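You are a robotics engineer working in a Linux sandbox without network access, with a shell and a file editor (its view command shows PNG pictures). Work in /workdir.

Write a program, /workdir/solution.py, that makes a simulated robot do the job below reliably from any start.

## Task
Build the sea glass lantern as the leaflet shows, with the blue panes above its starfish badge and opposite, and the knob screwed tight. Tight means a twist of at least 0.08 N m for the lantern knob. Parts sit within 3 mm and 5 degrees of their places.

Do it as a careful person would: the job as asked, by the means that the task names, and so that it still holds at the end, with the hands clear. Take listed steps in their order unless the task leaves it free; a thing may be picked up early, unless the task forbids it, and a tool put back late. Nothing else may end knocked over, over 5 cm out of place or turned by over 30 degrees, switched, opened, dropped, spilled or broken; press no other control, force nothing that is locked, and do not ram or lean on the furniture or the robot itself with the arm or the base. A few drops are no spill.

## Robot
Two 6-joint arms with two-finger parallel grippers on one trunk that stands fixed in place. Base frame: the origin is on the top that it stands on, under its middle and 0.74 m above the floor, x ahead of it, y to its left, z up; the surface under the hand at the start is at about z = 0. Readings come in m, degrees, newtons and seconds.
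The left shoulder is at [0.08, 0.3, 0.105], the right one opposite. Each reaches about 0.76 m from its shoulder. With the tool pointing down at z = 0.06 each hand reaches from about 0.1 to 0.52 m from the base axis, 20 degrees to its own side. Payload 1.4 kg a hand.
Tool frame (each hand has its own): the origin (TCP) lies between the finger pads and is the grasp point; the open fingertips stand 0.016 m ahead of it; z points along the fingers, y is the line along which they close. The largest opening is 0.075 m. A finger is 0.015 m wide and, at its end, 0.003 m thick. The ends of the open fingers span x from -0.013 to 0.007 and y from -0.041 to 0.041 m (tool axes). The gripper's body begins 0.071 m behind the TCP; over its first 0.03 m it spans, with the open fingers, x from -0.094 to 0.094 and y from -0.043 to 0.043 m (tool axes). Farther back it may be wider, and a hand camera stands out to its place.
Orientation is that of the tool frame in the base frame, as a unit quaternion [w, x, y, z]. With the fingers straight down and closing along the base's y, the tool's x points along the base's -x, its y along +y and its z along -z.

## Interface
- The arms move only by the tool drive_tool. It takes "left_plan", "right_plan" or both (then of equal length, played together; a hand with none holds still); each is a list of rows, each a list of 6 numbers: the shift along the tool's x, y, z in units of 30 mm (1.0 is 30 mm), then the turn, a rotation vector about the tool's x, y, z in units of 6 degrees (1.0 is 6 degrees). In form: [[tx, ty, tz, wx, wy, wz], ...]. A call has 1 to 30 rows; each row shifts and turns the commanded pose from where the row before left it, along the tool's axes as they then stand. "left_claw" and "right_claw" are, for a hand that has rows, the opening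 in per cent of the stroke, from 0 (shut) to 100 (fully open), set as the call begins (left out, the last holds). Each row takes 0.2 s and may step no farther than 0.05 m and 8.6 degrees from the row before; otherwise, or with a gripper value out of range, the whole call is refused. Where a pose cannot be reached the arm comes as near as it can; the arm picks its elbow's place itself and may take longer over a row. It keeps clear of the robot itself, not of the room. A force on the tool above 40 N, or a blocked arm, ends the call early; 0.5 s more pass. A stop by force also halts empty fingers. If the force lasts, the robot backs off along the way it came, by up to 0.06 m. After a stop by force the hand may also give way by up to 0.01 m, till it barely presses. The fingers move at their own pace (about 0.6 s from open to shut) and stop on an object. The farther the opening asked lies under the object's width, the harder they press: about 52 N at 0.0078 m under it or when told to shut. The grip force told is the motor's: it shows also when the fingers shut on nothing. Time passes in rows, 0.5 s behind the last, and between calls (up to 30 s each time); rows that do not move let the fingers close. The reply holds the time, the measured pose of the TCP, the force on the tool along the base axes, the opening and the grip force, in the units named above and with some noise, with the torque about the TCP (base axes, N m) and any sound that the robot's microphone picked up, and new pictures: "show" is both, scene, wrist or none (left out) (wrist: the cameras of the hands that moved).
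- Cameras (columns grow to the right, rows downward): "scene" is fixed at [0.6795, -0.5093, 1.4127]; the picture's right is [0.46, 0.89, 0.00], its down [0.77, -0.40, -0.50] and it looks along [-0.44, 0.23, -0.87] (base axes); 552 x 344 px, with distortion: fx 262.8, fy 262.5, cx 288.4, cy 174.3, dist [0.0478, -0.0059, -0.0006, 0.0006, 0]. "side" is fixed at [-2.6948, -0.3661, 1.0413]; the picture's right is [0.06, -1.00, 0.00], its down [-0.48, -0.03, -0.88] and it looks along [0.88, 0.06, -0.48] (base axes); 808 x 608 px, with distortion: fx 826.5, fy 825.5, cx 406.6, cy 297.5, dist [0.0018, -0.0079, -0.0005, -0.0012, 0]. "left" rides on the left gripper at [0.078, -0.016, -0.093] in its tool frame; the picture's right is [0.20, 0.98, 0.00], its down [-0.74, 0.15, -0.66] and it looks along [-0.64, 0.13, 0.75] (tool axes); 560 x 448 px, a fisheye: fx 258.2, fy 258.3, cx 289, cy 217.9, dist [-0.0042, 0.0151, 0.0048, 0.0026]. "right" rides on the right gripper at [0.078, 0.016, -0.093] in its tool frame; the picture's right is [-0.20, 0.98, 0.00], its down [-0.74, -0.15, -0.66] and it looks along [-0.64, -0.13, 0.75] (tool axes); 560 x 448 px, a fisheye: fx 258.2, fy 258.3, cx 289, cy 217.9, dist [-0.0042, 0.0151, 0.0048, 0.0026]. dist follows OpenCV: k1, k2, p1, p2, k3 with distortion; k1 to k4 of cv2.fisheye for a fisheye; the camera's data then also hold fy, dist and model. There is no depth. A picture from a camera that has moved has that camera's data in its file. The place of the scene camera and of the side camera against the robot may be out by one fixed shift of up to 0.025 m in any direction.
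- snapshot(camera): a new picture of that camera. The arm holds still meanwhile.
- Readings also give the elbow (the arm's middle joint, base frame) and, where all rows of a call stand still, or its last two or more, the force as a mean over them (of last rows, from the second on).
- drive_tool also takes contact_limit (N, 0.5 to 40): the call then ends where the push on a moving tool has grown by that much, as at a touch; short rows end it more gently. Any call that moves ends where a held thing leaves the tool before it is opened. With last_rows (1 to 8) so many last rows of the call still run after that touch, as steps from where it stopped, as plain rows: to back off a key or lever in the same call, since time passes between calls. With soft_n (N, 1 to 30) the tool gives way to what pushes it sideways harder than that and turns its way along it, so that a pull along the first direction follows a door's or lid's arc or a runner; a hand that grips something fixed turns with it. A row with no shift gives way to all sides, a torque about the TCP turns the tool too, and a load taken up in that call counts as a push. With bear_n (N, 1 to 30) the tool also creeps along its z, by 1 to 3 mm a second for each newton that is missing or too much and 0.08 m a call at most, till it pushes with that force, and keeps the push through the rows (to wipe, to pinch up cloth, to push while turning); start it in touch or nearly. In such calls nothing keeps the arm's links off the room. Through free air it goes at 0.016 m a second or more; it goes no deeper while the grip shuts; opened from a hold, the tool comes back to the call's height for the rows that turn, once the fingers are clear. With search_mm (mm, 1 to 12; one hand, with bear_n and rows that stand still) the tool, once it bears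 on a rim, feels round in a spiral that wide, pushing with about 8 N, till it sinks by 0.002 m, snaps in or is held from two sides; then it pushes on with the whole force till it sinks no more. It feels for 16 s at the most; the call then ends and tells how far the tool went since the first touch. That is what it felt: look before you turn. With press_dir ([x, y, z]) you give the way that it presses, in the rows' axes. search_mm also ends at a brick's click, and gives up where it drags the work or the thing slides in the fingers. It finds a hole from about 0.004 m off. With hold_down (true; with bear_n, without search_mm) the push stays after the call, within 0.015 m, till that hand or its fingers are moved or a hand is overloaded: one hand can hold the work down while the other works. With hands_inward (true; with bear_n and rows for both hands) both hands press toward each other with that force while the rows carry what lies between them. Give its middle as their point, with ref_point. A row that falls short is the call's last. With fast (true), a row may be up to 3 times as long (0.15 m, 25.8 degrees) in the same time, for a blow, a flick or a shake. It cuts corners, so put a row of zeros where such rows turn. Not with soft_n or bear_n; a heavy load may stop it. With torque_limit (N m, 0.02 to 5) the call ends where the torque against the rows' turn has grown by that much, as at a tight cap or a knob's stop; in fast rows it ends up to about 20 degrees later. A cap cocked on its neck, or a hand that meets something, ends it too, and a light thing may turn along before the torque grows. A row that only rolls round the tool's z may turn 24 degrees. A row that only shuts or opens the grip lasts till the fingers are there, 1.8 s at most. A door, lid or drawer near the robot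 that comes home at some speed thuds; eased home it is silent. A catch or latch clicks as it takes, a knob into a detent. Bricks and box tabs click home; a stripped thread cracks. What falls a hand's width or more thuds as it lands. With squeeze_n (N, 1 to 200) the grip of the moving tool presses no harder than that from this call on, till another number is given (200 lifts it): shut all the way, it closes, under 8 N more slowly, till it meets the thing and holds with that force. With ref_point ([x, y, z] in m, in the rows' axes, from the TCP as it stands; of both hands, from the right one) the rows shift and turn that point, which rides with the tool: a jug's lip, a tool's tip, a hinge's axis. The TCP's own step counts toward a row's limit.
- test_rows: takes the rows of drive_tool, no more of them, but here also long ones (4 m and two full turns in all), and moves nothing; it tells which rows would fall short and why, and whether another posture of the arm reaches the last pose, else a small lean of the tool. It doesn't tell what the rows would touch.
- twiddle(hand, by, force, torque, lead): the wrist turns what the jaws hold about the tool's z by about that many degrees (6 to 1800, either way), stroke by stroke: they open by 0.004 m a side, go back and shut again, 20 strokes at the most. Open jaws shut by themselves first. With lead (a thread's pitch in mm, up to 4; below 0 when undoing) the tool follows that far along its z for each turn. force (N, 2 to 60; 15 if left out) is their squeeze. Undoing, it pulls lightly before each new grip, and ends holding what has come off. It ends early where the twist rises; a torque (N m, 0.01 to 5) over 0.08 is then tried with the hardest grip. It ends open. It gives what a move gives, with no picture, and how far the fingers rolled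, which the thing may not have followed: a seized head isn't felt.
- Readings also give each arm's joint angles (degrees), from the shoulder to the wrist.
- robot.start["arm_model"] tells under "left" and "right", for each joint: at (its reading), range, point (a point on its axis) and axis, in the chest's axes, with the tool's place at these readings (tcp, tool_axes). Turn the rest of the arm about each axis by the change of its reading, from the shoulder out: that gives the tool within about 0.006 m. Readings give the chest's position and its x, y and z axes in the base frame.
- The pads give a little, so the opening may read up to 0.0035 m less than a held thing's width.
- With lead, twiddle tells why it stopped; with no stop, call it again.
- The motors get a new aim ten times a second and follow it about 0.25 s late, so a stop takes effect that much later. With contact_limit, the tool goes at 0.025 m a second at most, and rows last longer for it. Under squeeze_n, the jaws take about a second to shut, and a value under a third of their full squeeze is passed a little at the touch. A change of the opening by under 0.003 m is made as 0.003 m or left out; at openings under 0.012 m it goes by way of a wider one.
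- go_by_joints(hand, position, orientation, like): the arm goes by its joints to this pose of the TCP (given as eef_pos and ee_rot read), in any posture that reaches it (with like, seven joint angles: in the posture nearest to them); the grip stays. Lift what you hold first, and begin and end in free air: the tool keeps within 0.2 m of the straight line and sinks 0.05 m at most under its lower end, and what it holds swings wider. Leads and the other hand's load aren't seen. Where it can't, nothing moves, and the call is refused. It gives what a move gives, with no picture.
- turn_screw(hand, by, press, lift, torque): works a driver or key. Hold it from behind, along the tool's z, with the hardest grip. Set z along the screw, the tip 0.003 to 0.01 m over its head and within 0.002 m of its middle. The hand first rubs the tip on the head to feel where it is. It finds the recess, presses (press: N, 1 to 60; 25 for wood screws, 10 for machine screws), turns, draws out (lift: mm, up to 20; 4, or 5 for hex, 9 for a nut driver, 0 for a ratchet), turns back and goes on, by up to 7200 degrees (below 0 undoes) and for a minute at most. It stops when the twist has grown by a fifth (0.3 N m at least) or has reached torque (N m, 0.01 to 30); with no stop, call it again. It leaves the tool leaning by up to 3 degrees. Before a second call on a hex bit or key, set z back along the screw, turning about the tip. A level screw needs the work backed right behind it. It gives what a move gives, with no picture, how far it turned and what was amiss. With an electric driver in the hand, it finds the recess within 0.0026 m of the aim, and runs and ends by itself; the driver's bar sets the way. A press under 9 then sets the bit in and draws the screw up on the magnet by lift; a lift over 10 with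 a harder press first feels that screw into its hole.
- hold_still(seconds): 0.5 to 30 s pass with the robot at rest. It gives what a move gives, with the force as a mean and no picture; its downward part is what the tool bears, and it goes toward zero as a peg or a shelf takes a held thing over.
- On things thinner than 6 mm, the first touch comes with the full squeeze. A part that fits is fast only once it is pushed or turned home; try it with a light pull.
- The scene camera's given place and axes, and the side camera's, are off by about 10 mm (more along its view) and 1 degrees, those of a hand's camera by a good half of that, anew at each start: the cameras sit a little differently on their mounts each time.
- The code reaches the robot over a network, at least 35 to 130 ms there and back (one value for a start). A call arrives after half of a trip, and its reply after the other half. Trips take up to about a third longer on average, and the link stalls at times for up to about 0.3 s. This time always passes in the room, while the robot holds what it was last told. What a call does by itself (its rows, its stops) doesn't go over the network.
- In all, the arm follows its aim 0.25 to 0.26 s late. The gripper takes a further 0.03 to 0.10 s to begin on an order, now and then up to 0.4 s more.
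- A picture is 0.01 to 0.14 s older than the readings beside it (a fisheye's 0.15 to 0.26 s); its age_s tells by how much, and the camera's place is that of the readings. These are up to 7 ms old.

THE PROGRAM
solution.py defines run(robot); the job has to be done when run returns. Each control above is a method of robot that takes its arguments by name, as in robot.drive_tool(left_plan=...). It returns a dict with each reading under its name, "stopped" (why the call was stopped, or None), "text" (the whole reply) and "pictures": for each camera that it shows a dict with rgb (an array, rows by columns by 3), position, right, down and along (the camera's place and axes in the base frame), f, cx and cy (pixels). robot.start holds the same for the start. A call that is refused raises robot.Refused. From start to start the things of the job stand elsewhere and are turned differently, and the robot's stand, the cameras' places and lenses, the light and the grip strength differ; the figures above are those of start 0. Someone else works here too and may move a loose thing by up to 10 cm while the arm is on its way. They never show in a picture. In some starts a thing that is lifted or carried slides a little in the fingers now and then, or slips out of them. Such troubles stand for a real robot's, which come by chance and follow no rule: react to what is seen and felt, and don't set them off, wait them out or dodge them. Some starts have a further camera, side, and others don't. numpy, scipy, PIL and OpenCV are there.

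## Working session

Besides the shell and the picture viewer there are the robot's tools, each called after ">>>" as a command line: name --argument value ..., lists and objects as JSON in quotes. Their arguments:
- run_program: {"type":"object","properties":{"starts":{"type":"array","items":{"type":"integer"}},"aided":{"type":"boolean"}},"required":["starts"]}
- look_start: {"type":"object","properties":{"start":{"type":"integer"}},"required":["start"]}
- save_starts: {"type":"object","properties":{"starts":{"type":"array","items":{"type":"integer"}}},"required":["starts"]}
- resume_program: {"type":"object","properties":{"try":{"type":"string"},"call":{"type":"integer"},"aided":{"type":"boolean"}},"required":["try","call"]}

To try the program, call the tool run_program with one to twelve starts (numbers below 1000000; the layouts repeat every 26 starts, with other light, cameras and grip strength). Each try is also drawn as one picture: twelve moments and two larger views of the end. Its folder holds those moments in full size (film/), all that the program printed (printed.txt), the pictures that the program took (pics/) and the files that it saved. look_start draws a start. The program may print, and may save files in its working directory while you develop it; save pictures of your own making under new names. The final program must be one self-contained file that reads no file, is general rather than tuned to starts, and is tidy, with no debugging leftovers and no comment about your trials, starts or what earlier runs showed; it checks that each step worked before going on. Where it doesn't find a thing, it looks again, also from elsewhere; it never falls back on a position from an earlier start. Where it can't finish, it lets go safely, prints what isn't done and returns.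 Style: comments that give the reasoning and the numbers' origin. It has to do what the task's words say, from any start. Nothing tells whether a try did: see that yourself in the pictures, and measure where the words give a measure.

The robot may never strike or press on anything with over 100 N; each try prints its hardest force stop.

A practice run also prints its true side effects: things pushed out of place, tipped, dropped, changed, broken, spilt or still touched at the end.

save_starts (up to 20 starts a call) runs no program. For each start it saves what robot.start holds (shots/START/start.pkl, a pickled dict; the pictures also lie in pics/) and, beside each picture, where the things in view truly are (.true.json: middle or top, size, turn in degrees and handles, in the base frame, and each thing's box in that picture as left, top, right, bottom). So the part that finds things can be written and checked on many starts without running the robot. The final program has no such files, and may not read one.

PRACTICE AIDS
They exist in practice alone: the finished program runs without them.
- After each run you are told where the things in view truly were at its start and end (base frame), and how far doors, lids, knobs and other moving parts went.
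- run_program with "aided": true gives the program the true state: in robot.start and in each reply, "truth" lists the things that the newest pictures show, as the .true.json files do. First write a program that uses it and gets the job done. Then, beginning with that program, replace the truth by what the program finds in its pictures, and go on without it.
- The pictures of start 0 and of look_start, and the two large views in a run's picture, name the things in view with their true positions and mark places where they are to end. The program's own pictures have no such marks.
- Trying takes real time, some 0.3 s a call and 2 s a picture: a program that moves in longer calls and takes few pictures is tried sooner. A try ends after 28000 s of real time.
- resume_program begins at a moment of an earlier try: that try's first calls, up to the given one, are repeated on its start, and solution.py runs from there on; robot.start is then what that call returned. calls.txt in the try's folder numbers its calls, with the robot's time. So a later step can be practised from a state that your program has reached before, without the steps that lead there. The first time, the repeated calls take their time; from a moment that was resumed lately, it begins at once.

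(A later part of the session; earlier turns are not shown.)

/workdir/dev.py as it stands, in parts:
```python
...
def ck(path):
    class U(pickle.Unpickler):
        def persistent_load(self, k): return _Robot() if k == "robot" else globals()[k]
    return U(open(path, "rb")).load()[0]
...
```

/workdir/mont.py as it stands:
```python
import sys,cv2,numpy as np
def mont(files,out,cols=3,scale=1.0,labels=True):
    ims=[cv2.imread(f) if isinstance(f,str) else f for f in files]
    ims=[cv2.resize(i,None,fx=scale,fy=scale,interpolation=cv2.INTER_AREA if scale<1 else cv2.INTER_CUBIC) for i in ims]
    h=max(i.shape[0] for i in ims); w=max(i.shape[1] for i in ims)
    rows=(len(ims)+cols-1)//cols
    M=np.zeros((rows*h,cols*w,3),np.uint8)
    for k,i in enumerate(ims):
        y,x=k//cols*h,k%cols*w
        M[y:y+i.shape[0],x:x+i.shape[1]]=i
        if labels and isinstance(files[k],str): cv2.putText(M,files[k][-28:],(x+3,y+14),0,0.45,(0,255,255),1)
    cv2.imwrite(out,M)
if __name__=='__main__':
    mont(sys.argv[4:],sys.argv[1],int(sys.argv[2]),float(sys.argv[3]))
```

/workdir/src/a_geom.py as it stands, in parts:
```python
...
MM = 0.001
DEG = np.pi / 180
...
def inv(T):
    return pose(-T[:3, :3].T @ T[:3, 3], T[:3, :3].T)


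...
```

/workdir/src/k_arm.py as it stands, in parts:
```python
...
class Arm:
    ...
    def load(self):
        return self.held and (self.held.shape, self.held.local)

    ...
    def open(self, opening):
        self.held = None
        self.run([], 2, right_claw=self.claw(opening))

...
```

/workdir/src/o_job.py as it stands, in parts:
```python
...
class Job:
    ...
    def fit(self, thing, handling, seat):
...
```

```bash
cd /workdir && cat src/z_debug.py feas.py; grep -n "left\b" runs/025_start139/log.txt | head -20; sed -n 1,40p t31.py
```

```text
import time as _time
np.set_printoptions(precision=2, suppress=True, linewidth=200)
_log = open("log.txt", "a")
_count = [0, 0]


def debug(*a):
    print(*a, file=_log, flush=True)


def debug_call(arm, rows, options):
    r = arm.reply
    _count[0] += 1
    print(_count[0], r["time"], *arm.tool.q.round(3), *arm.aim.round(3), *r.get("right_mean force", r["right_ft_force"]), *r["right_torque"], file=open("state.txt", "a"))
    text = [l for l in r["text"].split("\n") if l and not l.startswith(("left_", "right_", "chest", "time", "right joints", "left joints", "stops so"))]
    debug("  #%d t%.0f rows %d" % (_count[0], r["time"], len(rows)), " ".join("%s=%s" % (k[:7], v if not isinstance(v, float) else round(v, 1)) for k, v in options.items() if k not in ("show", "press_dir")),
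          "F", np.array(r.get("right_mean force", r["right_ft_force"])).round(0), "w %.1f/%.0f" % (r["right_grip_width"] * 1e3, r["right_gripper_force"]), "dq", (arm.tool.q - arm.aim).round(1), " | ".join(dict.fromkeys(text))[:130])


def debug_look(arm, shot):
    _count[1] += 1
    im = cv2.resize(shot.picture.rgb[..., ::-1].astype("u1"), None, fx=2, fy=2, interpolation=cv2.INTER_CUBIC)
    line = ""
    for t in arm.world.things:
        f = t.fit
        if f.seen > 8:
            line += " %s %.2f" % (t.name.split()[-1][:5], f.match) + ("(%.1f)" % (np.linalg.norm(f.step[:3]) * 1e3) if np.linalg.norm(f.step[:3]) > 0.001 else "")
        if hasattr(f, "outline"):
            for p, m in zip(f.outline.pixels, f.misses):
                cv2.circle(im, tuple(((p + 0.5) * 32 - 8).astype(int)), 16, (0, 255, 0) if abs(m) < 1 else (0, 0, 255), -1, cv2.LINE_AA, 4)
    cv2.imwrite("L%03d.jpg" % _count[1], im)
    debug("   L%d" % _count[1], line)
    import pickle
    pickle.dump(dict(call=_count[0], q=shot.q, camera=arm.world.camera.pose(), mount=arm.world.camera.local, opening=arm.opening, truth=arm.reply.get("truth"),
                     data={k: (np.asarray(v, "u1") if k == "rgb" else v) for k, v in arm.reply["pictures"]["right"].items()},
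                     things=[(t.name, t.pose()) for t in arm.world.things]), open("L%03d.pkl" % _count[1], "wb"))


def debug_trail(arm, move, pace):
    print(_count[0], pace, *move.round(2), *(arm.tool.q - arm.aim).round(3), *arm.tool.q.round(1), *(arm.lead - arm.droop).round(3), file=open("trail.txt", "a"))


def debug_save(job, name):
    import pickle
    class P(pickle.Pickler):
        def persistent_id(self, o):
            if o is job.arm.robot:
                return "robot"
            if isinstance(o, type) and globals().get(o.__name__) is o and o.__module__ == __name__:
                return o.__name__
        def reducer_override(self, o):
            if not isinstance(o, type) and type(o).__module__ == __name__ and not isinstance(o, Exception):
                return object.__new__, (type(o),), o.__dict__
            return NotImplemented
    P(open("ck_%s.pkl" % name, "wb")).dump((job, _count))
    debug("CHECKPOINT", name, "call", _count[0])


def debug_load(robot, path):
    import pickle
    class U(pickle.Unpickler):
        def persistent_load(self, k):
            return robot if k == "robot" else globals()[k]
    job, _count[:] = U(open(path, "rb")).load()
    debug("RESUMED", path, "dq", job.world.chain.read(robot.start) - job.world.tool.q)
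    return job


def debug_miss(tag, thing, seat):
    T, H = thing.belief.relation(seat.frame, thing)
    R = rotvec(T[:3, :3] @ seat.local[:3, :3].T) / DEG
    debug("ST", tag, (seat.miss(thing) / MM).round(1), R.round(1), "sd", (np.sqrt(np.diag(H @ thing.belief.cov @ H.T)) / MM)[:3].round(1))


def debug_wide(thing, fit, wide, scale):
    print(_count[1] + 1, thing.name.split()[-1], "held" if thing.parent is not None and thing.parent.name == "hand" else "free", scale, "seen %.0f match %.2f %.2f score %.1f %.1f" % (fit.seen, fit.match, wide.match, fit.score, wide.score),
          (to_twist(inv(fit.pose) @ wide.pose) / np.repeat([MM, DEG], 3)).round(1), "TAKEN" * bool(wide.match > max(0.7, fit.match) and wide.score > 1.05 * fit.score + 4), file=open("wide.txt", "a"))
from dev import *
SHP={'lantern base':base_shape(),'lantern post board':board_shape(POST_RACKS),'lantern pane board':board_shape(PANE_RACKS),'lantern post':post_shape(),'blue mosaic pane':pane_shape('blue'),'green mosaic pane':pane_shape('green'),'lantern top frame':frame_shape(),'lantern roof':roof_shape(),'brass candle holder':holder_shape(),'battery candle':candle_shape(),'lantern knob':knob_shape()}
def tworld(s):
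    st=start(s);w=World(st)
    seen=[]
    for t in truth(s):
        if t['name'] not in SHP or any(n==t['name'] and np.linalg.norm(np.subtract(c,t['centre']))<.01 for n,c in seen): continue
        seen.append((t['name'],t['centre']))
        sh=SHP[t['name']];T=sh.resting(t['yaw'],t['tilt']);T=shift(*t['centre'][:2],0 if not sh.loose else t['centre'][2]-apply(T,sh.middle)[2])@T
        w.add(t['name'],sh,None,T,spread(1,1))
    w.add('leaflet',leaflet_shape(),None,shift(0.5,-0.09-0.07*(s%26 in(4,22)),0)@spin(-45),spread(1,1))
    return w,Planner(w,st)
def grip_az(az,tilt,point,side=0): return shift(*point)@spin(az)@spin(side,EX)@spin(180-tilt,EY)
if __name__=='__main__':
  for s in (1,4):
    w,pl=tworld(s)
    base=[t for t in w.things if t.name=='lantern base'][0];B=base.pose()
    print('layout',s,'left',reading_pose(start(s),'left')[:3,3])
    tilts=np.arange(-60,75,7.5)
    print(' '*28+''.join('%5.0f'%t for t in tilts))
    def row(n,Ts,ign,op=0.02):
        q,ok=pl.solve(np.array(Ts));c=pl.clearance(q,op,pl.obstacles(ign))
        print('%-28s'%n+''.join(('%3.0f%s '%(min(x,99),'x' if y<0.002 else ' ')) if o else '  .  ' for o,x,y in zip(ok,pl.spare(q),c)))
    for t in w.things:
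        if 'pane' in t.name and 'board' not in t.name:
            for az in (0,180):
                row('pane %.2f %.2f az%d'%(*t.pose()[:2,3],az-45),[t.pose()@grip_az(az,x,(0,0,0.084)) for x in tilts],[t])
    for k in range(4):
        for az in (0,180):
          for up in (0.1,):
            T=B@spin(90*k)@shift(0,-0.048,0.032+up)
            row('slot%d az%d up%.1f'%(k,wrap(heading(T[:3,0])+az),up),[T@grip_az(az,x,(0,0,0.084)) for x in tilts],[])
    for t in w.things:
        if t.name=='lantern post':
            for az in (0,90):
                row('post %.2f %.2f az%d'%(*t.pose()[:2,3],az-45),[shift(z=0.0)@t.pose()@grip_az(az,x,(0,0,0.1)) for x in tilts],[t],0.036)
    for az in (-45,-15,15,45,75): row('knob az%d'%az,[grip_az(az,x,(*B[:2,3],0.205)) for x in tilts],[])
125:ST left [ 0.3 -0.6  0.1] [-0.2 -0.2 -0. ] sd [0.3 0.3 0.5]
182:ST left [-0.7  0.7 -0.5] [ 0.   0.2 -0. ] sd [0.5 0.3 0.5]
223:ST left [-0.1 -0.3  0. ] [-0.   0.2 -0.1] sd [0.9 0.3 0.3]
260:ST left [-0.2 -2.1  0.2] [-0.8  0.1  0.1] sd [0.6 0.3 0.3]
297:ST left [-0.  -2.  -0.1] [-0.8 -0.2  0.3] sd [0.7 0.4 0.3]
338:ST left [-0.  -1.3 -0. ] [-0.8  0.1  0.2] sd [0.6 0.3 0.4]
391:ST left [-0. -0.  0.] [ 0.  0. -0.] sd [1.  1.  0.8]
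442:ST left [-0. -0. -0.] [0.1 0.1 0.5] sd [1.  1.  0.8]
489:ST left [-0.1 -0.1 -0.1] [-0.1 -0.2  0.9] sd [1.  1.  0.8]
536:ST left [ 0. -0.  0.] [-0.   0.1  0.1] sd [1.  1.  0.8]
774:ST left [-1.7  0.1  0.2] [0.1 0.  0.1] sd [2.2 2.3 0.5]
"""t31.py run name a b: believed pose of the nearest such thing in camera axes, and its error against truth (world, less the others' median)"""
from dev import *
np.set_printoptions(precision=1)
run,name,a,b=sys.argv[1],sys.argv[2],int(sys.argv[3]),int(sys.argv[4])
MID={'pane':47,'post':61,'base':19,'frame':5,'roof':30.5,'holder':11,'candle':29,'knob':15}
first=None
for k in range(a,b+1):
    d=pickle.load(open(f'runs/{run}/L{k:03d}.pkl','rb'));tr=d['truth'];tr=tr['things'] if isinstance(tr,dict) else tr
    C=d['camera'];tool=C@inv(d['mount'])
    E={}
    for i,(n,T) in enumerate(d['things']):
        m=MID.get(n.split()[-1])
        if m is None: continue
        p=apply(T,[0,0,m*MM]);c=[np.array(t['centre']) for t in tr if t['name'].endswith(n.split()[-1])]
        c=min(c,key=lambda c:np.linalg.norm(c-p),default=None)
        if c is not None and np.linalg.norm(c-p)<.03: E[i]=(c-p)/MM
    i=min([i for i,(n,T) in enumerate(d['things']) if n.endswith(name)],key=lambda i:np.linalg.norm(apply(d['things'][i][1],[0,0,.06])-tool[:3,3]))
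    T=d['things'][i][1];rest=[e for j,e in E.items() if j!=i]
    L=inv(C)@T
    if first is None or d['opening']>.01: first=L
    print(k,d['call'],'open %.0f'%(d['opening']/MM),'drift',to_twist(inv(first)@L)/np.repeat([MM,DEG],3),'eye',inv(L)[:3,3]/MM,'err',(E[i]-np.median(rest,0))@T[:3,:3] if i in E and rest else None,len(rest))
```

```bash
cd /workdir && sed -n '478,545p' runs/025_start139/log.txt | cut -c1-220
```

```text
  #188 t422 rows 6  F [-0.  0. -0.] w 3.4/36 dq [ 0.  -0.3  0.4 -0.   0.  -0. ] 
ST nudge 89 [ 0.7 -0.3 87.9] [-0.8  0.6 -0.1] sd [0.5 0.5 0.6]
  #189 t424 rows 8  F [4. 0. 1.] w 3.4/37 dq [ 0.1 -0.2  0.5  0.6 -0.  -0. ] 
   L77  base 1.00 leafl 0.70 roof 0.80(1.3) frame 0.94 board 0.75 pane 0.92 pane 1.00 pane 0.93 pane 1.00(1.4) board 0.99 post 0.86(1.4) post 0.63 post 0.93 post 0.88 holde 0.71 candl 0.89 knob 0.97
ST down 70 [-1.3 -1.  68.4] [-0.3  0.2  0.1] sd [0.3 0.2 0.3]
  #190 t430 rows 22  F [-1. -1. 13.] w 3.4/37 dq [-0.1 -0.6 -0.4  1.3  0.1 -0. ] 
   L78  base 0.93 leafl 0.72 roof 0.92(1.9) frame 0.69(1.3) pane 0.75 pane 0.70 board 0.85 post 0.43 post 0.62(2.1) post 0.74(2.5) knob 0.97
ST down -1 [-1.3  1.9  6.3] [ 0.5 -0.5  1.2] sd [0.4 0.2 0.3]
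  #191 t431 rows 2 right_c=29.3 F [ 0. -0.  4.] w 22.3/0 dq [-0.1 -0.5  0.2  0.5  0.1 -0. ] 
  #192 t433 rows 8  F [-1.  0. -2.] w 22.3/0 dq [-0.3 -0.1  0.4 -0.7  0.1 -0. ] 
   L79  base 0.92 leafl 0.69 roof 0.90 frame 0.92 board 0.51 pane 0.90 pane 0.72 pane 0.92 pane 0.69 board 0.93 post 0.43 post 0.76 post 0.71 post 0.47 knob 0.99
ST left [-0.1 -0.1 -0.1] [-0.1 -0.2  0.9] sd [1.  1.  0.8]
CHECKPOINT 9 call 192
===== green pane
choose green pane cost 1.1 tilt 25 height 87 goal 1 [ 0.   -0.    1.    0.36 -0.15  0.03]
  #193 t434 rows 0 sync=1 F [-2. -1. -3.] w 22.3/0 dq [-0.2 -0.1  0.3 -0.7  0.1 -0.1] 
  #194 t439 rows 18 right_c=29.3 F [-2. -3. -1.] w 22.3/0 dq [ 0.1 -0.2  0.4 -0.9  0.5  0.5] 
   L80  frame 1.00 board 0.51 pane 0.95(2.6)
  #195 t441 rows 6  F [1. 0. 1.] w 22.3/0 dq [-0.   0.1 -0.3  0.6  0.2 -0.3] 
   L81  frame 1.00(1.2) board 0.54(1.1) pane 0.96
  #196 t443 rows 7  F [1. 1. 2.] w 22.3/0 dq [ 0.1 -0.2 -0.   0.2  0.1 -0. ] 
grip miss [ 0.73 -2.3  -2.04]
  #197 t444 rows 3  F [0. 2. 2.] w 22.3/0 dq [-0.  -0.1  0.1 -0.3 -0.   0. ] 
  #198 t446 rows 6 right_c=0 squeeze=40 F [-2. -4. -0.] w 3.4/36 dq [ 0.2  0.  -0.1 -0.2  0.  -0.1] 
  #199 t448 rows 7  F [-1. -2. -3.] w 3.4/37 dq [ 0.1 -0.2  0.7 -0.9 -0.   0. ] 
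   L82  frame 1.00 board 0.56(2.3) pane 0.95(2.2)
in hand [-3.65  0.19  1.72  0.12  0.83  0.08] opening 0.0034
  #200 t449 rows 0 sync=1 F [-1. -2. -3.] w 3.4/36 dq [ 0.1 -0.1  0.4 -0.8 -0.   0.1] 
  #201 t454 rows 17  F [2. 1. 1.] w 3.4/37 dq [-0.3  0.6 -0.9  1.4 -0.6 -0.8] 
   L83  base 0.79 leafl 0.81 roof 0.83 frame 0.98(1.1) board 0.75 pane 0.73 pane 0.90 pane 0.94 pane 0.66 board 0.90 post 0.68 post 0.40 post 0.69 post 0.26 holde 0.83 candl 0.91 knob 0.97
ST arrive [  0.6  -1.2 125.1] [ 4.6 -1.6  0.5] sd [0.4 0.2 0.4]
TRIAL [0. 0.]
  #202 t456 rows 7  F [-2. -1. -2.] w 3.4/37 dq [-0.2  0.1 -0.2  0.8 -0.6 -0.6] 
   L84  base 0.93 leafl 0.75 roof 0.84 frame 0.99 board 0.76 pane 0.71 pane 0.72 pane 0.97 pane 0.72 board 0.88 post 0.68 post 0.49 post 0.72 post 0.45 holde 0.86 candl 0.91 knob 0.97
ST hover [  1.2  -0.9 111.9] [ 2.7 -1.1 -0. ] sd [0.3 0.2 0.3]
  #203 t458 rows 6  F [-0. -1.  1.] w 3.4/36 dq [-0.  -0.3  0.1 -0.2  0.   0. ] 
ST nudge 107 [ -1.4  -0.9 107.6] [ 1.9 -0.8  0.4] sd [0.4 0.3 0.4]
  #204 t459 rows 4  F [-3. -1. -3.] w 3.4/36 dq [-0.  -0.1  0.2 -0.1 -0.1  0. ] 
ST nudge 107 [  0.4   0.1 105.7] [ 1.6 -0.7  0.2] sd [0.4 0.3 0.4]
  #205 t461 rows 8  F [-1. -0. -0.] w 3.4/36 dq [ 0.1 -0.3  0.1 -0.1  0.1 -0. ] 
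ST nudge 97 [-0.4  0.3 98.3] [ 0.4 -0.4  0.4] sd [0.4 0.4 0.5]
  #206 t462 rows 4  F [-1. -0. -0.] w 3.4/36 dq [-0.1 -0.3  0.3 -0.1 -0.1  0. ] 
ST nudge 97 [ 0.7 -1.  96. ] [-0.  -0.2  0.1] sd [0.5 0.4 0.5]
  #207 t464 rows 4  F [-4. -2. -4.] w 3.4/36 dq [-0.1 -0.1  0.3 -0.1 -0.1  0.1] 
ST nudge 97 [-0.5  0.6 96.5] [ 0.1 -0.2  0.3] sd [0.5 0.4 0.5]
  #208 t465 rows 5  F [-2. -1. -2.] w 3.4/37 dq [-0.  -0.2  0.  -0.1 -0.1  0. ] 
ST nudge 93 [ 0.1  0.5 94.3] [-0.3 -0.   0.2] sd [0.5 0.4 0.6]
  #209 t467 rows 6  F [-3. -1. -2.] w 3.4/36 dq [-0.1 -0.1  0.1 -0.1 -0.  -0. ] 
ST nudge 89 [ 0.4 -0.4 88.3] [-1.3  0.3  0.2] sd [0.5 0.5 0.6]
  #210 t469 rows 8  F [3. 2. 2.] w 3.4/36 dq [-0.   0.3 -0.2  0.9  0.  -0.2] 
   L85  base 0.79 leafl 0.71 roof 0.90 frame 0.97 board 0.70 pane 0.39 pane 0.71 pane 0.97 pane 0.57 board 0.97 post 0.61 post 0.34 post 0.70 post 0.54 holde 0.78 candl 0.94 knob 1.00
ST down 70 [ 0.  -1.9 68.9] [-0.5  0.  -0. ] sd [0.3 0.2 0.3]
  #211 t474 rows 21  F [2. 1. 1.] w 3.4/36 dq [ 0.   0.1 -0.2  0.9  0.1  0. ] 
   L86  base 0.76 leafl 0.70 roof 0.55 frame 0.96 board 0.78 pane 0.39 pane 0.65 board 0.73 post 0.64 post 0.35 post 0.84 post 0.29 knob 0.95
ST down -1 [ 0.3 -0.4 -0.4] [-0.2 -0.1 -0.1] sd [0.3 0.2 0.3]
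  #212 t476 rows 2 right_c=29.3 F [1. 1. 1.] w 22.3/0 dq [ 0.1  0.1 -0.2  0.8  0.1 -0. ] 
  #213 t478 rows 8  F [-0.  1. -2.] w 22.3/0 dq [ 0.   0.1  0.5 -0.7  0.5  0.5] 
   L87  base 0.80 leafl 0.70 roof 0.87 frame 0.97 board 0.80 pane 0.44 pane 0.79 pane 0.90 pane 0.71 board 0.92 post 0.70 post 0.27 post 0.67 post 0.50 candl 0.99 knob 0.98
ST left [ 0. -0.  0.] [-0.   0.1  0.1] sd [1.  1.  0.8]
CHECKPOINT 10 call 213
===== top frame
choose top frame cost 4.1 tilt -20 height 21 goal 1 [ 0.   -0.    1.    0.4  -0.18  0.13]
  #214 t479 rows 0 sync=1 F [-1. -0. -1.] w 22.3/0 dq [ 0.   0.1  0.4 -0.7  0.5  0.5] 
  #215 t485 rows 24 right_c=58.7 F [-6. -4. -2.] w 44.4/0 dq [-0.1 -0.1 -0.3  0.1  0.5 -0.8] 
   L88  base 0.82(1.6) leafl 0.83(2.0) frame 0.94(1.3) board 0.66(1.3) pane 0.53 pane 0.99 post 0.44 post 0.72(1.3)
  #216 t487 rows 8  F [6. 3. 0.] w 44.4/0 dq [-0.1  0.   0.4  0.1  0.4 -0.3] 
   L89  base 0.73 frame 0.95 board 0.65 post 0.62 post 0.51
  #217 t489 rows 7  F [ 0. -0.  2.] w 44.4/0 dq [-0.1  0.1 -0.6  0.7  0.4 -0. ] 
```

```bash
cd /workdir && grep -h "ST left" runs/026_start13[789]/log.txt | head -30; grep -n "rough" src/*.py; python - <<'E'
import pickle
d=pickle.load(open('runs/025_start139/L079.pkl','rb'))
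print([n for n,T in d['things']])
E
```

```text
ST left [-0.1 -0.9 -0.1] [-0.2  0.1 -0.1] sd [0.9 0.3 0.3]
ST left [-0.3 -2.4  0.1] [-1.1  0.1 -0.1] sd [0.6 0.3 0.3]
ST left [-0.1 -2.2  0.2] [-0.9  0.2 -0.1] sd [0.7 0.4 0.3]
ST left [ 0.2 -1.5  0.2] [-0.9 -0.  -0.1] sd [0.6 0.3 0.3]
ST left [-0.  -0.  -0.1] [0.1 0.  0.1] sd [1.  1.  0.8]
ST left [-0.1  0.1 -0.2] [0.1 0.1 0.3] sd [1.  1.  0.8]
ST left [-0.  -0.  -0.1] [-0.   0.   0.2] sd [1.  1.  0.8]
ST left [0.1 0.  0. ] [ 0.   0.3 -0. ] sd [1.  1.  0.8]
ST left [-0.1 -0.4 -0.3] [-0.1  0.2  0. ] sd [0.9 0.3 0.3]
ST left [-0.1 -2.3  0.1] [-1.2  0.1  0.1] sd [0.6 0.3 0.3]
ST left [ 1.2 -1.  -2.3] [-0.2  0.5 -0.2] sd [0.6 2.1 2.4]
ST left [0.1 0.9 0.1] [0.3 0.  0.1] sd [0.9 0.3 0.2]
ST left [ 0.3 -1.1 -0.1] [-0.7 -0.   0.1] sd [0.6 0.4 0.4]
ST left [ 3.4 -1.5 -0.3] [-2.8 -2.2 -0.6] sd [0.9 1.2 1.3]
ST left [ 0.  -0.1  0. ] [ 0.2 -0.  -0.1] sd [1.  1.  0.8]
ST left [ 0.  -0.1  0. ] [ 0.3 -0.   0.1] sd [1.  1.  0.8]
ST left [-0.1 -0.  -0.1] [-0.  -0.2  0.3] sd [1.  1.  0.8]
ST left [-0. -0. -0.] [-0.  -0.1  0.2] sd [1.  1.  0.8]
src/b_shape.py:13:    def __init__(self, paint="pale", period=90, tilts=(0,), rough=1):
src/b_shape.py:17:        self.rough = rough              # how much less exact than usual its measures are
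src/b_shape.py:32:        """A convex round solid through rims given as (radius, z)."""
src/d_parts.py:41:    s = Shape("wood", 360, rough=4)
src/d_parts.py:71:    s = Shape(colour, 180, (0, 90), rough=2)
src/d_parts.py:158:    s = Shape("pale", 360, rough=25)
src/g_fit.py:109:        floor = spread(0.12 * self.shape.rough + 0.03 * np.linalg.norm(self.step[:3]) / MM,
src/g_fit.py:110:                       0.08 * self.shape.rough + 0.03 * np.linalg.norm(self.step[3:]) / DEG)
src/i_world.py:121:            return thing in last, np.trace((H @ self.belief.cov @ H.T)[3:, 3:]) * thing.shape.rough
src/i_world.py:133:        """Follows these things through earlier pictures."""
src/j_plan.py:160:        """Joint angles to go through, along straight lines in joint space; None if none is free.
src/k_arm.py:109:        """The joint angles along straight lines through poses of the tool."""
['base', 'leaflet', 'roof', 'top frame', 'pane board', 'green pane', 'blue pane', 'green pane', 'blue pane', 'post board', 'post', 'post', 'post', 'post', 'candle holder', 'candle', 'knob']
```

View /workdir/runs/025_start139/L079.jpg

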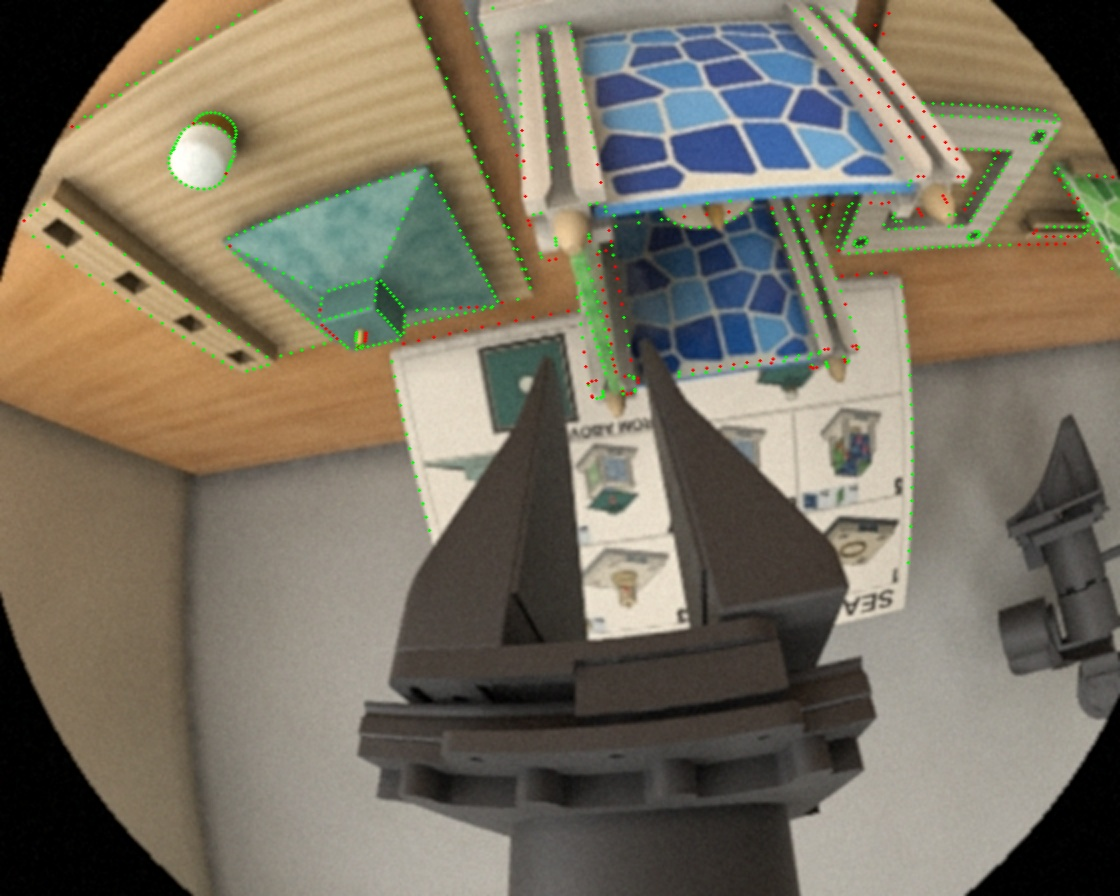

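```bash
cd /workdir && cat dev.py | head -50; cat > t35.py <<'E'
from dev import *
np.set_printoptions(precision=2,suppress=True)
j=ck('runs/025_start139/ck_9.pkl');w=j.world
p=[t for t in w.things if t.name=='green pane' and t.parent is j.kit.base][0]
print(p.shape.rough, p.fit.seen,p.fit.match, np.sqrt(np.diag(w.belief.cov[p.slot,p.slot]))/np.repeat([MM,DEG],3))
print(np.sqrt(np.diag(np.linalg.inv(p.fit.info+np.eye(6))))/np.repeat([MM,DEG],3))
print(1/np.sqrt(np.diag(p.fit.info))/np.repeat([MM,DEG],3))
E
python t35.py
```

```text
import pickle,glob,os,json,sys,time
for f in sorted(glob.glob('/workdir/src/[a-y]_*.py')): exec(compile(open(f).read(),f,'exec'))
from mont import mont
np.set_printoptions(precision=3,suppress=True,linewidth=190)
def load(run):
    log=pickle.load(open(f'{run}/log.pkl','rb'))
    files={c:sorted(glob.glob(f'{run}/pics/*_{c}.png'))[1:] for c in('left','right')}
    out=[];k={'left':0,'right':0}
    for l in log:
        for c,p in l['pics'].items():
            if c in k:
                f=files[c][k[c]];k[c]+=1
                out.append(dict(file=f,hand=c,meta={**p,'rgb':cv2.imread(f)[...,::-1]},l=l))
    return out
def start(s): return pickle.load(open(f'/workdir/shots/{s}/start.pkl','rb'))
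def truth(s):
    th={}
    for k in (s%26,s%26+26):
      for f in glob.glob(f'/workdir/shots/{k}/pics/*.true.json'):
        for t in json.load(open(f))['things']: th[(t['name'],tuple(t['centre']))]=t
    th=list(th.values());names={t['name'] for t in th};dy=-0.07*(s%26 in(4,22))
    def add(n,c,y=-45): 
        if n not in names: th.append(dict(name=n,centre=c,yaw=y,tilt=0))
    add('lantern base',[0.398,-0.175+dy,0.019]);add('brass candle holder',[0.209,-0.063+dy,0.019])
    for n,k,x in(('lantern post board','lantern post',.096),('lantern pane board','mosaic pane',-.0745)):
        P=[t for t in th if t['name'].endswith(k)];c=np.mean([t['centre'] for t in P],0);y=P[0]['yaw']
        add(n,list(c-x*np.array([np.cos(y*DEG),np.sin(y*DEG),0])),y)
    return th
def draw(pic,outs,scale=2):
    im=cv2.resize(pic.rgb[...,::-1].astype('u1'),None,fx=scale,fy=scale,interpolation=cv2.INTER_CUBIC)
    for o in outs:
        ms=getattr(o,'misses',None);o=getattr(o,'outline',o)
        if not hasattr(o,'pixels'): continue
        for k,p in enumerate(o.pixels):
            col=(0,0,255) if ms is None or not abs(ms[k])<1 else (0,255,0)
            cv2.circle(im,tuple(((p+0.5)*scale*16-8).astype(int)),16,col,-1,cv2.LINE_AA,4)
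    return im
def debug(*a): print(*a)
def debug_call(*a): pass
def debug_look(*a): pass
def debug_trail(*a): pass
def debug_save(*a): pass
def debug_trail(*a): pass
def debug_save(*a): pass
class _Robot:
    class Refused(Exception): pass
def ck(path):
    class U(pickle.Unpickler):
        def persistent_load(self, k): return _Robot() if k == "robot" else globals()[k]
    return U(open(path, "rb")).load()[0]
2 9.204810785738694 0.9018990956279891 [1.03 1.02 0.79 0.65 0.79 0.43]
[1000.     94.74   11.92   57.04   18.43    2.34]
[9.05e+15 1.43e-01 1.16e+00 8.72e-02 3.45e+00 4.32e-01]
```

```bash
cd /workdir && grep -H "slipped\|leaves the tool\|left the tool\|has left" runs/0*/log.txt | cut -c1-200; ls runs | sed 's/_start.*//' | uniq -c | tail -14; ls runs/025_start143 | grep -v "^L\|^ck"
```

```text
runs/021_start36/log.txt:  #26 t72 rows 17  F [-0.  1. -2.] w 29.4/0 dq [ 22.6 -19.3  16.3 -13.   -2.   22.6] stopped in row 5 (right hand): the held thing left the tool; the commanded pose is now the
runs/021_start36/log.txt:TROUBLE the candle holder slipped out of the fingers
runs/021_start36/log.txt:  #420 t877 rows 24  F [-2. -2. -1.] w 0.0/40 dq [  2.6   0.1  -9.7   6.5   8.4 -11.8] stopped in row 20 (right hand): the held thing left the tool; the commanded pose is now 
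runs/024_start105/log.txt:  #375 t969 rows 23  F [4. 1. 3.] w 0.0/9 dq [-0.8 -2.   2.4 -6.8 -0.8 -8.7] stopped in row 20 (right hand): the held thing left the tool; the commanded pose is now the measu
runs/024_start105/log.txt:TROUBLE stopped in row 20 (right hand): the held thing left the tool; the commanded pose is now the measured one
runs/024_start105/log.txt:  #396 t1020 rows 23  F [ 1. -3.  1.] w 0.0/7 dq [-0.3 -0.3  0.1 -3.2  2.2 -0.5] stopped in row 23 (right hand): the held thing left the tool; the commanded pose is now the m
runs/024_start105/log.txt:TROUBLE stopped in row 23 (right hand): the held thing left the tool; the commanded pose is now the measured one
runs/024_start105/log.txt:  #416 t1068 rows 23  F [-0. -3.  0.] w 0.0/9 dq [ -2.1  -5.    6.3 -12.4  -7.7 -23.1] stopped in row 18 (right hand): the held thing left the tool; the commanded pose is now
runs/024_start105/log.txt:TROUBLE stopped in row 18 (right hand): the held thing left the tool; the commanded pose is now the measured one
runs/024_start105/log.txt:GAVE UP stopped in row 18 (right hand): the held thing left the tool; the commanded pose is now the measured one
runs/024_start110/log.txt:  #390 t959 rows 23  F [ 1. -1. -0.] w 0.0/41 dq [ -1.6  -4.2   5.  -10.2  -3.6 -16.1] stopped in row 19 (right hand): the held thing left the tool; the commanded pose is now
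runs/024_start110/log.txt:TROUBLE stopped in row 19 (right hand): the held thing left the tool; the commanded pose is now the measured one
runs/024_start110/log.txt:  #411 t1015 rows 23  F [2. 2. 2.] w 0.0/8 dq [ -1.5  -4.    4.8 -10.   -3.2 -16. ] stopped in row 19 (right hand): the held thing left the tool; the commanded pose is now th
runs/024_start110/log.txt:TROUBLE stopped in row 19 (right hand): the held thing left the tool; the commanded pose is now the measured one
runs/024_start110/log.txt:  #426 t1055 rows 23  F [ 2. -0.  1.] w 0.0/22 dq [ -1.2  -4.    4.9 -10.1  -2.8 -15.2] stopped in row 19 (right hand): the held thing left the tool; the commanded pose is no
runs/024_start110/log.txt:TROUBLE stopped in row 19 (right hand): the held thing left the tool; the commanded pose is now the measured one
runs/024_start110/log.txt:GAVE UP stopped in row 19 (right hand): the held thing left the tool; the commanded pose is now the measured one
runs/025_start143/log.txt:  #294 t634 rows 14  F [-0. -1. -1.] w 0.0/41 dq [22.4 -5.7  2.2 -5.6  6.3 14.3] stopped in row 7 (right hand): the held thing left the tool; the commanded pose is now the me
runs/025_start143/log.txt:TROUBLE the top frame slipped out of the fingers
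runs/025_start155/log.txt:  #251 t563 rows 27  F [ 0. -0. -2.] w 0.0/39 dq [ 27.2  16.  -10.6  -6.4  -6.1  49. ] stopped in row 4 (right hand): the held thing left the tool; the commanded pose is now 
runs/025_start155/log.txt:TROUBLE the top frame slipped out of the fingers
runs/025_start155/log.txt:  #269 t601 rows 7  F [ 0.  0. -2.] w 0.0/35 dq [-0.   0.3  0.3 -0.5 -0.4  0.1] stopped in row 7 (right hand): the held thing left the tool; the commanded pose is now the mea
runs/025_start155/log.txt:TROUBLE the top frame slipped out of the fingers
runs/026_start139/log.txt:  #57 t133 rows 16  F [ 2. -1.  1.] w 0.0/46 dq [ 0.4  0.2 -0.2  0.4  1.2  1.1] stopped in row 15 (right hand): the held thing left the tool; the commanded pose is now the me
runs/026_start139/log.txt:TROUBLE the post slipped out of the fingers
      1 013
      2 014
      1 015
      1 016
      1 017
      1 018
      1 019
      1 020
      4 021
      1 022
      4 023
     10 024
     12 025
     12 026
calls.txt
film
film.png
log.txt
pics
printed.txt
solution.py
state.txt
trail.txt
wide.txt
```

```bash
cd /workdir && grep -n "TROUBLE\|=====\|GAVE" runs/026_start141/log.txt | cut -c1-160 | tail -14; for s in 137 141; do echo $s; grep -n "in hand" runs/026_start$s/log.txt | wc -l; done; grep -c "in hand" runs/02[3-6]*/log.txt | tr '\n' ' '; sed -n '/#5[4-8] /p' runs/026_start139/log.txt | cut -c1-200; grep -n -B8 "slipped" runs/025_start155/log.txt | cut -c1-180
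```

```text
120:===== post
160:===== post
196:===== post
236:===== blue pane
285:===== blue pane
998:===== green pane
1124:TROUBLE the green pane does not go in
1168:TROUBLE stopped in row 15 (right hand): the force on the tool passed its limit at 44 N (the readings are from after the stop); the commanded pose is now th
1235:TROUBLE the hand finds no way to take the green pane to its place
1267:TROUBLE the hand finds no way to take the green pane to its place
1299:TROUBLE the hand finds no way to take the green pane to its place
1331:TROUBLE the hand finds no way to take the green pane to its place
1363:TROUBLE the hand finds no way to take the green pane to its place
1395:TROUBLE the hand finds no way to take the green pane to its place
137
8
141
7
runs/023_start27/log.txt:0 runs/023_start29/log.txt:0 runs/023_start30/log.txt:0 runs/023_start36/log.txt:0 runs/024_start104/log.txt:13 runs/024_start105/log.txt:13 runs/024_start107/log.txt:16 runs/024_start108/log.txt:13 runs/024_start109/log.txt:13 runs/024_start110/log.txt:13 runs/024_start114/log.txt:2 runs/024_start115/log.txt:7 runs/024_start120/log.txt:1 runs/024_start126/log.txt:13 runs/025_start137/log.txt:13 runs/025_start138/log.txt:13 runs/025_start139/log.txt:12 runs/025_start140/log.txt:12 runs/025_start141/log.txt:13 runs/025_start142/log.txt:13 runs/025_start143/log.txt:15 runs/025_start144/log.txt:13 runs/025_start146/log.txt:14 runs/025_start148/log.txt:13 runs/025_start149/log.txt:3 runs/025_start155/log.txt:15 runs/026_start137/log.txt:8 runs/026_start139/log.txt:11 runs/026_start140/log.txt:7 runs/026_start141/log.txt:7 runs/026_start143/log.txt:4 runs/026_start146/log.txt:8 runs/026_start15/log.txt:8 runs/026_start17/log.txt:8 runs/026_start2/log.txt:8 runs/026_start20/log.txt:0 runs/026_start21/log.txt:8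 runs/026_start23/log.txt:8   #54 t126 rows 6 right_c=0 squeeze=200 F [1. 1. 3.] w 17.3/58 dq [-0.  -0.1 -0.2  0.7  0.3  0.2] 
  #55 t128 rows 7  F [-8.  0. -2.] w 17.3/59 dq [-0.1 -0.7  1.  -1.3  0.2  0.1] 
  #56 t129 rows 0 sync=1 F [-8. -0. -3.] w 17.3/59 dq [ 0.  -0.6  0.8 -1.1  0.1  0.1] 
  #57 t133 rows 16  F [ 2. -1.  1.] w 0.0/46 dq [ 0.4  0.2 -0.2  0.4  1.2  1.1] stopped in row 15 (right hand): the held thing left the tool; the commanded pose is now the measured one
  #58 t134 rows 0 sync=1 F [-2. -1. -1.] w 0.0/45 dq [-0.1  0.   0.  -0.  -0.   0. ] 
628-  #248 t558 rows 6 right_c=0 squeeze=50 F [-1. -1.  3.] w 23.0/51 dq [ 0.1 -0.5  0.4  0.  -0.4  0.3] 
629-  #249 t560 rows 7  F [ 0.  0. -2.] w 23.0/51 dq [ 0.1 -0.1  0.8 -0.8 -0.4  0.3] 
630-   L104  base 0.91 leafl 0.51 frame 0.98 board 0.88 post 0.82
631-in hand [-0.26  0.18 -1.01  0.21  0.1  -0.17] opening 0.023
632-  #250 t560 rows 0 sync=1 F [ 0. -1. -2.] w 23.0/51 dq [ 0.1 -0.1  0.6 -0.8 -0.4  0.3] 
633-  #251 t563 rows 27  F [ 0. -0. -2.] w 0.0/39 dq [ 27.2  16.  -10.6  -6.4  -6.1  49. ] stopped in row 4 (right hand): the held thing left the tool; the commanded pose is now th
634-  #252 t564 rows 0 sync=1 F [0. 1. 0.] w 0.0/39 dq [ 0.   0.1 -0.1  0.1  0.   0.2] 
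635-  #253 t566 rows 0 hold=1 F [0. 1. 0.] w 0.0/40 dq [ 0.   0.1 -0.1  0.1  0.   0.2] 
636:TROUBLE the top frame slipped out of the fingers
--
672-  #266 t595 rows 5  F [ 1.  4. -0.] w 44.2/0 dq [ 0.2  0.1  0.1  0.2 -0.4  0.4] 
673-   L110  base 0.92 leafl 0.86(1.7) board 0.66 frame 0.99
674-  #267 t597 rows 6  F [-0.  1.  1.] w 44.2/0 dq [ 0.1 -0.4  0.3 -0.  -0.3  0.2] 
675-grip miss [-0.73 -0.13 -0.65]
676-  #268 t599 rows 6 right_c=0 squeeze=50 F [-0.  0.  1.] w 23.0/51 dq [ 0.   0.  -0.1  0.1 -0.2  0.2] 
677-  #269 t601 rows 7  F [ 0.  0. -2.] w 0.0/35 dq [-0.   0.3  0.3 -0.5 -0.4  0.1] stopped in row 7 (right hand): the held thing left the tool; the commanded pose is now the measu
678-  #270 t602 rows 0 sync=1 F [ 0. -0. -0.] w 0.0/36 dq [ 0.   0.1  0.  -0.  -0.   0. ] 
679-  #271 t603 rows 0 hold=1 F [ 0.  0. -0.] w 0.0/36 dq [ 0.   0.1  0.  -0.  -0.   0. ] 
680:TROUBLE the top frame slipped out of the fingers
```

```bash
cd /workdir && sed -n '998,1030p;1110,1200p' runs/026_start141/log.txt | grep -v "^   L\|seed" | cut -c1-170
```

```text
===== green pane
  #430 t920 rows 0 sync=1 F [ 0. -0. -1.] w 3.4/34 dq [ 0.1 -0.1  0.2 -0.5 -0.5  0.2] 
  #431 t922 rows 4  F [2. 0. 2.] w 3.4/34 dq [-0.   0.3  0.1  0.9  0.4  0.3] 
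ST arrive [ -1.2  -0.5 122.8] [ 3.5 -2.8  0.1] sd [1.5 0.3 1. ]
TRIAL [0. 0.]
  #432 t924 rows 7  F [-2.  0. -1.] w 3.4/34 dq [ 0.1 -0.3  0.1  0.5 -0.3  0.2] 
ST hover [  1.    0.6 113.3] [ 2.4 -2.2 -0.1] sd [1.5 0.3 1. ]
  #433 t926 rows 7  F [-2. -0. -2.] w 3.4/34 dq [ 0.  -0.1 -0.1  0.1 -0.  -0.1] 
ST nudge 107 [  0.9   0.9 107.5] [ 1.7 -1.6 -0.1] sd [1.5 0.4 1.1]
  #434 t927 rows 4  F [ 2. -0.  2.] w 3.4/34 dq [-0.   0.3 -0.3  0.3 -0.  -0.1] 
ST nudge 107 [  0.6   0.5 107.4] [ 1.7 -1.5 -0. ] sd [1.5 0.4 1.1]
  #435 t930 rows 9  F [-0. -0.  1.] w 3.4/34 dq [ 0.1 -0.3  0.3  0.1  0.1 -0. ] 
ST nudge 97 [-1.9 -1.5 95. ] [ 0.1 -0.3  0. ] sd [1.5 0.5 1.1]
  #436 t931 rows 5  F [-2. -0. -2.] w 3.4/34 dq [ 0.  -0.1  0.5  0.1 -0.  -0. ] 
ST nudge 97 [ 0.8 -0.4 96. ] [ 0.3 -0.4 -0.2] sd [1.5 0.5 1.2]
  #437 t933 rows 4  F [ 3. -0.  1.] w 3.4/35 dq [-0.   0.2  0.3  0.2 -0.  -0. ] 
ST nudge 97 [ 0.2  0.9 97.8] [ 0.5 -0.6 -0.1] sd [1.5 0.5 1.2]
  #438 t934 rows 4  F [ 3. -0.  2.] w 3.4/34 dq [-0.1  0.2  0.2  0.3 -0.  -0.1] 
ST nudge 97 [ 0.6 -0.6 96.8] [ 0.4 -0.4 -0.2] sd [1.5 0.5 1.2]
  #439 t936 rows 5  F [-3. -0. -2.] w 3.4/34 dq [ 0.1 -0.1  0.3  0.1  0.1 -0.1] 
ST nudge 93 [-1.1  0.5 92.6] [-0.2 -0.1  0.1] sd [1.5 0.5 1.2]
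  #440 t937 rows 5  F [-2. -0. -1.] w 3.4/34 dq [ 0.1 -0.4  0.3  0.1  0.  -0.1] 
ST nudge 89 [ 0.1  0.  90.4] [-0.4  0.1 -0.1] sd [1.5 0.6 1.2]
  #441 t940 rows 9  F [4. 0. 3.] w 3.4/34 dq [-0.   0.3 -0.6  0.1 -0.   0. ] 
ST down 70 [ 6.2  7.1 83.8] [ 3.7 -0.7 -0. ] sd [1.8 0.5 1.5]
  #442 t942 rows 6  F [-4.  0. -4.] w 3.4/34 dq [-0.1 -0.1  0.4 -0.7 -0.4 -0.3] 
TRIAL [0. 0.]
  #443 t944 rows 7  F [4. 0. 2.] w 3.4/34 dq [-0.1  0.5 -0.3  0.9  0.4 -0.5] 
ST hover [ -0.6  -2.  111.7] [ 2.  -1.7 -0.4] sd [0.5 0.3 1.1]
ST nudge 107 [ -0.7  -1.8 106.6] [ 1.6 -1.1 -0.1] sd [0.4 0.3 0.8]
  #480 t1015 rows 8  F [-3.  0. -3.] w 3.4/34 dq [ 0.2 -0.   0.   0.   0.  -0.1] 
ST nudge 97 [ 1.6 -0.1 98.3] [ 0.6 -0.3 -0.3] sd [0.5 0.4 0.8]
  #481 t1016 rows 5  F [4. 0. 2.] w 3.4/35 dq [ 0.1  0.3 -0.2  0.3 -0.  -0.1] 
ST nudge 97 [ 0.4 -1.3 97.8] [ 0.5 -0.2 -0.2] sd [0.5 0.4 0.8]
  #482 t1018 rows 6  F [-2.  0. -2.] w 3.4/34 dq [ 0.1 -0.1  0.4  0.1  0.  -0.1] 
ST nudge 93 [-1.  -3.3 91.1] [-0.4  0.4 -0.2] sd [0.6 0.4 0.9]
  #483 t1020 rows 5  F [-4.  0. -4.] w 3.4/34 dq [ 0.1 -0.3  0.4  0.1 -0.  -0. ] 
ST nudge 89 [ 0.1 -1.3 90.4] [-0.4  0.5 -0.2] sd [0.6 0.5 0.9]
  #484 t1022 rows 9  F [ 2. -1.  7.] w 3.4/34 dq [ 0.2 -0.  -0.5  0.4 -0.1  0.1] 
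ST down 70 [ 3.4  7.9 71.3] [ 5.1 -0.9 -0.4] sd [2.1 0.4 1.2]
  #485 t1025 rows 10  F [-4. -0. -4.] w 3.4/34 dq [-0.2 -0.2  0.5 -0.8 -0.7  0.2] 
  #486 t1026 rows 6  F [ 5. -0.  2.] w 3.4/34 dq [ 0.1  0.4 -0.   0.7 -0.3  0.6] 
TROUBLE the green pane does not go in
  #487 t1027 rows 0 sync=1 F [ 1.  0. -2.] w 3.4/34 dq [ 0.   0.4 -0.   0.7 -0.2  0.6] 
  #488 t1032 rows 21  F [-1. -1. -1.] w 3.4/34 dq [ 0.   0.1 -0.6 -0.1 -0.4 -0.7] 
  #489 t1033 rows 0 sync=1 F [3. 1. 1.] w 3.4/35 dq [ 0.1  0.2 -0.2 -0.1 -0.4 -0.6] 
  #490 t1039 rows 22  F [1. 0. 1.] w 3.4/34 dq [-0.5  0.2 -0.   0.9  0.3 -0.1] 
refind base moved 0.6 tilt 0
  #491 t1042 rows 0 sync=1 F [ 1.  0. -1.] w 3.4/34 dq [-0.3  0.2  0.   0.9  0.3  0. ] 
  #492 t1045 rows 11  F [-3. -0. -4.] w 3.4/34 dq [ 0.4 -0.1 -0.1  0.7 -0.2 -0.1] 
ST arrive [ -0.9   0.3 126.2] [ 4.2 -3.3 -0.1] sd [0.4 0.3 0.8]
TRIAL [0. 0.]
  #493 t1047 rows 7  F [-1.  1.  1.] w 3.4/34 dq [ 0.1 -0.3 -0.1 -0.4  0.6  0.3] 
ST hover [  0.6   1.2 113.8] [ 2.7 -2.   0.1] sd [0.4 0.2 0.7]
  #494 t1049 rows 7  F [-4.  0. -3.] w 3.4/34 dq [ 0.1 -0.2  0.2  0.2  0.2  0. ] 
ST nudge 107 [ -0.6  -0.4 105.5] [ 1.5 -1.2  0.1] sd [0.5 0.3 0.7]
  #495 t1051 rows 8  F [-1.  0. -1.] w 3.4/34 dq [ 0.2 -0.1  0.1  0.2  0.2 -0.1] 
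ST nudge 97 [ 0.6  1.  97. ] [ 0.4 -0.5  0.1] sd [0.5 0.4 0.8]
  #496 t1053 rows 4  F [2. 0. 1.] w 3.4/33 dq [-0.   0.3 -0.2  0.3  0.  -0. ] 
ST nudge 97 [ 1.5  0.4 97.5] [ 0.5 -0.4 -0.1] sd [0.5 0.4 0.8]
  #497 t1054 rows 4  F [4. 0. 2.] w 3.4/34 dq [ 0.1  0.2 -0.1  0.3  0.1 -0. ] 
ST nudge 97 [-1.1 -0.2 96.7] [ 0.4 -0.3  0.2] sd [0.5 0.4 0.8]
  #498 t1055 rows 4  F [ 0.  0. -0.] w 3.4/34 dq [ 0.  -0.   0.2  0.3  0.1 -0.1] 
ST nudge 97 [ 0.2 -1.  96.1] [ 0.3 -0.3 -0. ] sd [0.5 0.4 0.8]
  #499 t1057 rows 5  F [-2. -0. -0.] w 3.4/34 dq [ 0.1 -0.3  0.3  0.2  0.2  0.1] 
ST nudge 93 [-0.8  0.2 94.4] [ 0.1 -0.1  0.1] sd [0.6 0.5 0.8]
  #500 t1059 rows 6  F [-3. -0. -2.] w 3.4/34 dq [ 0.1 -0.2  0.3  0.2  0.2 -0.1] 
ST nudge 89 [ 0.4  0.2 88.2] [-0.7  0.4  0. ] sd [0.6 0.5 0.9]
  #501 t1061 rows 8  F [4. 0. 2.] w 3.4/34 dq [ 0.1  0.   0.2  0.4  0.2 -0. ] 
ST down 70 [ 0.8  0.2 68.9] [ 0.  -0.1  0.1] sd [0.4 0.2 0.6]
  #502 t1065 rows 21  F [-5. -1.  5.] w 3.4/34 dq [ 0.  -2.7 -6.9  2.4 -0.9  1.3] stopped in row 15 (right hand): the force on the tool passed its limit at 44 N (the read
  #503 t1066 rows 0 sync=1 F [-2. -0.  1.] w 3.4/34 dq [ 0.  -0.1 -0.2  0.4 -0.1  0.2] 
  #504 t1068 rows 0 hold=1 F [-3. -0.  1.] w 3.4/34 dq [ 0.  -0.1 -0.2  0.4 -0.1  0.2] 
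  #505 t1071 rows 12  F [-5.  0. -4.] w 3.4/34 dq [ 0.1 -0.1  0.2 -0.5 -0.3  0.4] 
  #506 t1072 rows 6  F [4. 0. 2.] w 3.4/34 dq [-0.1  0.3  0.1  0.8 -0.1  0.2] 
TROUBLE stopped in row 15 (right hand): the force on the tool passed its limit at 44 N (the readings are from after the stop); the commanded pose is now the measured one
  #507 t1073 rows 0 sync=1 F [-3.  0. -4.] w 3.4/35 dq [-0.   0.3 -0.3  0.7 -0.1  0.3] 
  #508 t1078 rows 19  F [-3. -2. -4.] w 3.4/34 dq [-0.3 -0.4  0.4 -0.4 -0.4 -0.6] 
  #509 t1079 rows 0 sync=1 F [-3. -3. -3.] w 3.4/33 dq [-0.  -0.2  0.1 -0.2 -0.4 -0.3] 
  #510 t1085 rows 24  F [ 2. -1.  1.] w 3.4/34 dq [0.1 0.2 0.  0.5 0.8 0.4] 
refind base moved 0.4 tilt 0
  #511 t1088 rows 0 sync=1 F [-1.  1. -3.] w 3.4/34 dq [ 0.   0.2 -0.   0.4  0.8  0.3] 
  #512 t1096 rows 30  F [0. 1. 1.] w 3.4/34 dq [-0.1  0.  -0.2  0.7  0.7  0.4] 
ST arrive [ 1.6 -0.2 34.8] [ 3.8  1.5 -0.4] sd [0.5 0.4 0.6]
TRIAL [0. 0.]
  #513 t1098 rows 7  F [-2. -3. -2.] w 3.4/34 dq [ 0.  -0.2  0.1  0.5  0.7  0.3] 
ST hover [ 3.1  0.7 15.9] [ 1.6 -0.6  0.1] sd [0.7 0.4 1. ]
  #514 t1100 rows 5  F [-1. -3. -2.] w 3.4/34 dq [-0.  -0.  -0.2  0.2  0.1 -0. ] 
ST nudge 16 [-0.6  1.3 17. ] [ 1.7 -0.5  0.6] sd [0.7 0.5 1.1]
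  #515 t1101 rows 4  F [1. 2. 1.] w 3.4/34 dq [-0.   0.1 -0.1  0.2  0.1 -0. ] 
ST nudge 16 [ 0.4 -0.4 15.7] [ 1.5 -0.6  0.5] sd [0.7 0.5 1.1]
  #516 t1103 rows 5  F [-1. -3. -2.] w 3.4/34 dq [ 0.  -0.4  0.3  0.2  0.1 -0.1] 
ST nudge 12 [ 0.2 -1.8 11.3] [ 0.6 -0.9  0.7] sd [0.7 0.5 1.1]
  #517 t1105 rows 5  F [-1. -2. -1.] w 3.4/34 dq [-0.  -0.4  0.5  0.2  0.1 -0.2] 
ST nudge 8 [ 0.6 -0.2  7.4] [-0.  -1.2  0.5] sd [0.7 0.6 1.1]
  #518 t1106 rows 6  F [1. 3. 1.] w 3.4/34 dq [-0.   0.1 -0.1  0.6  0.7  0. ] 
```

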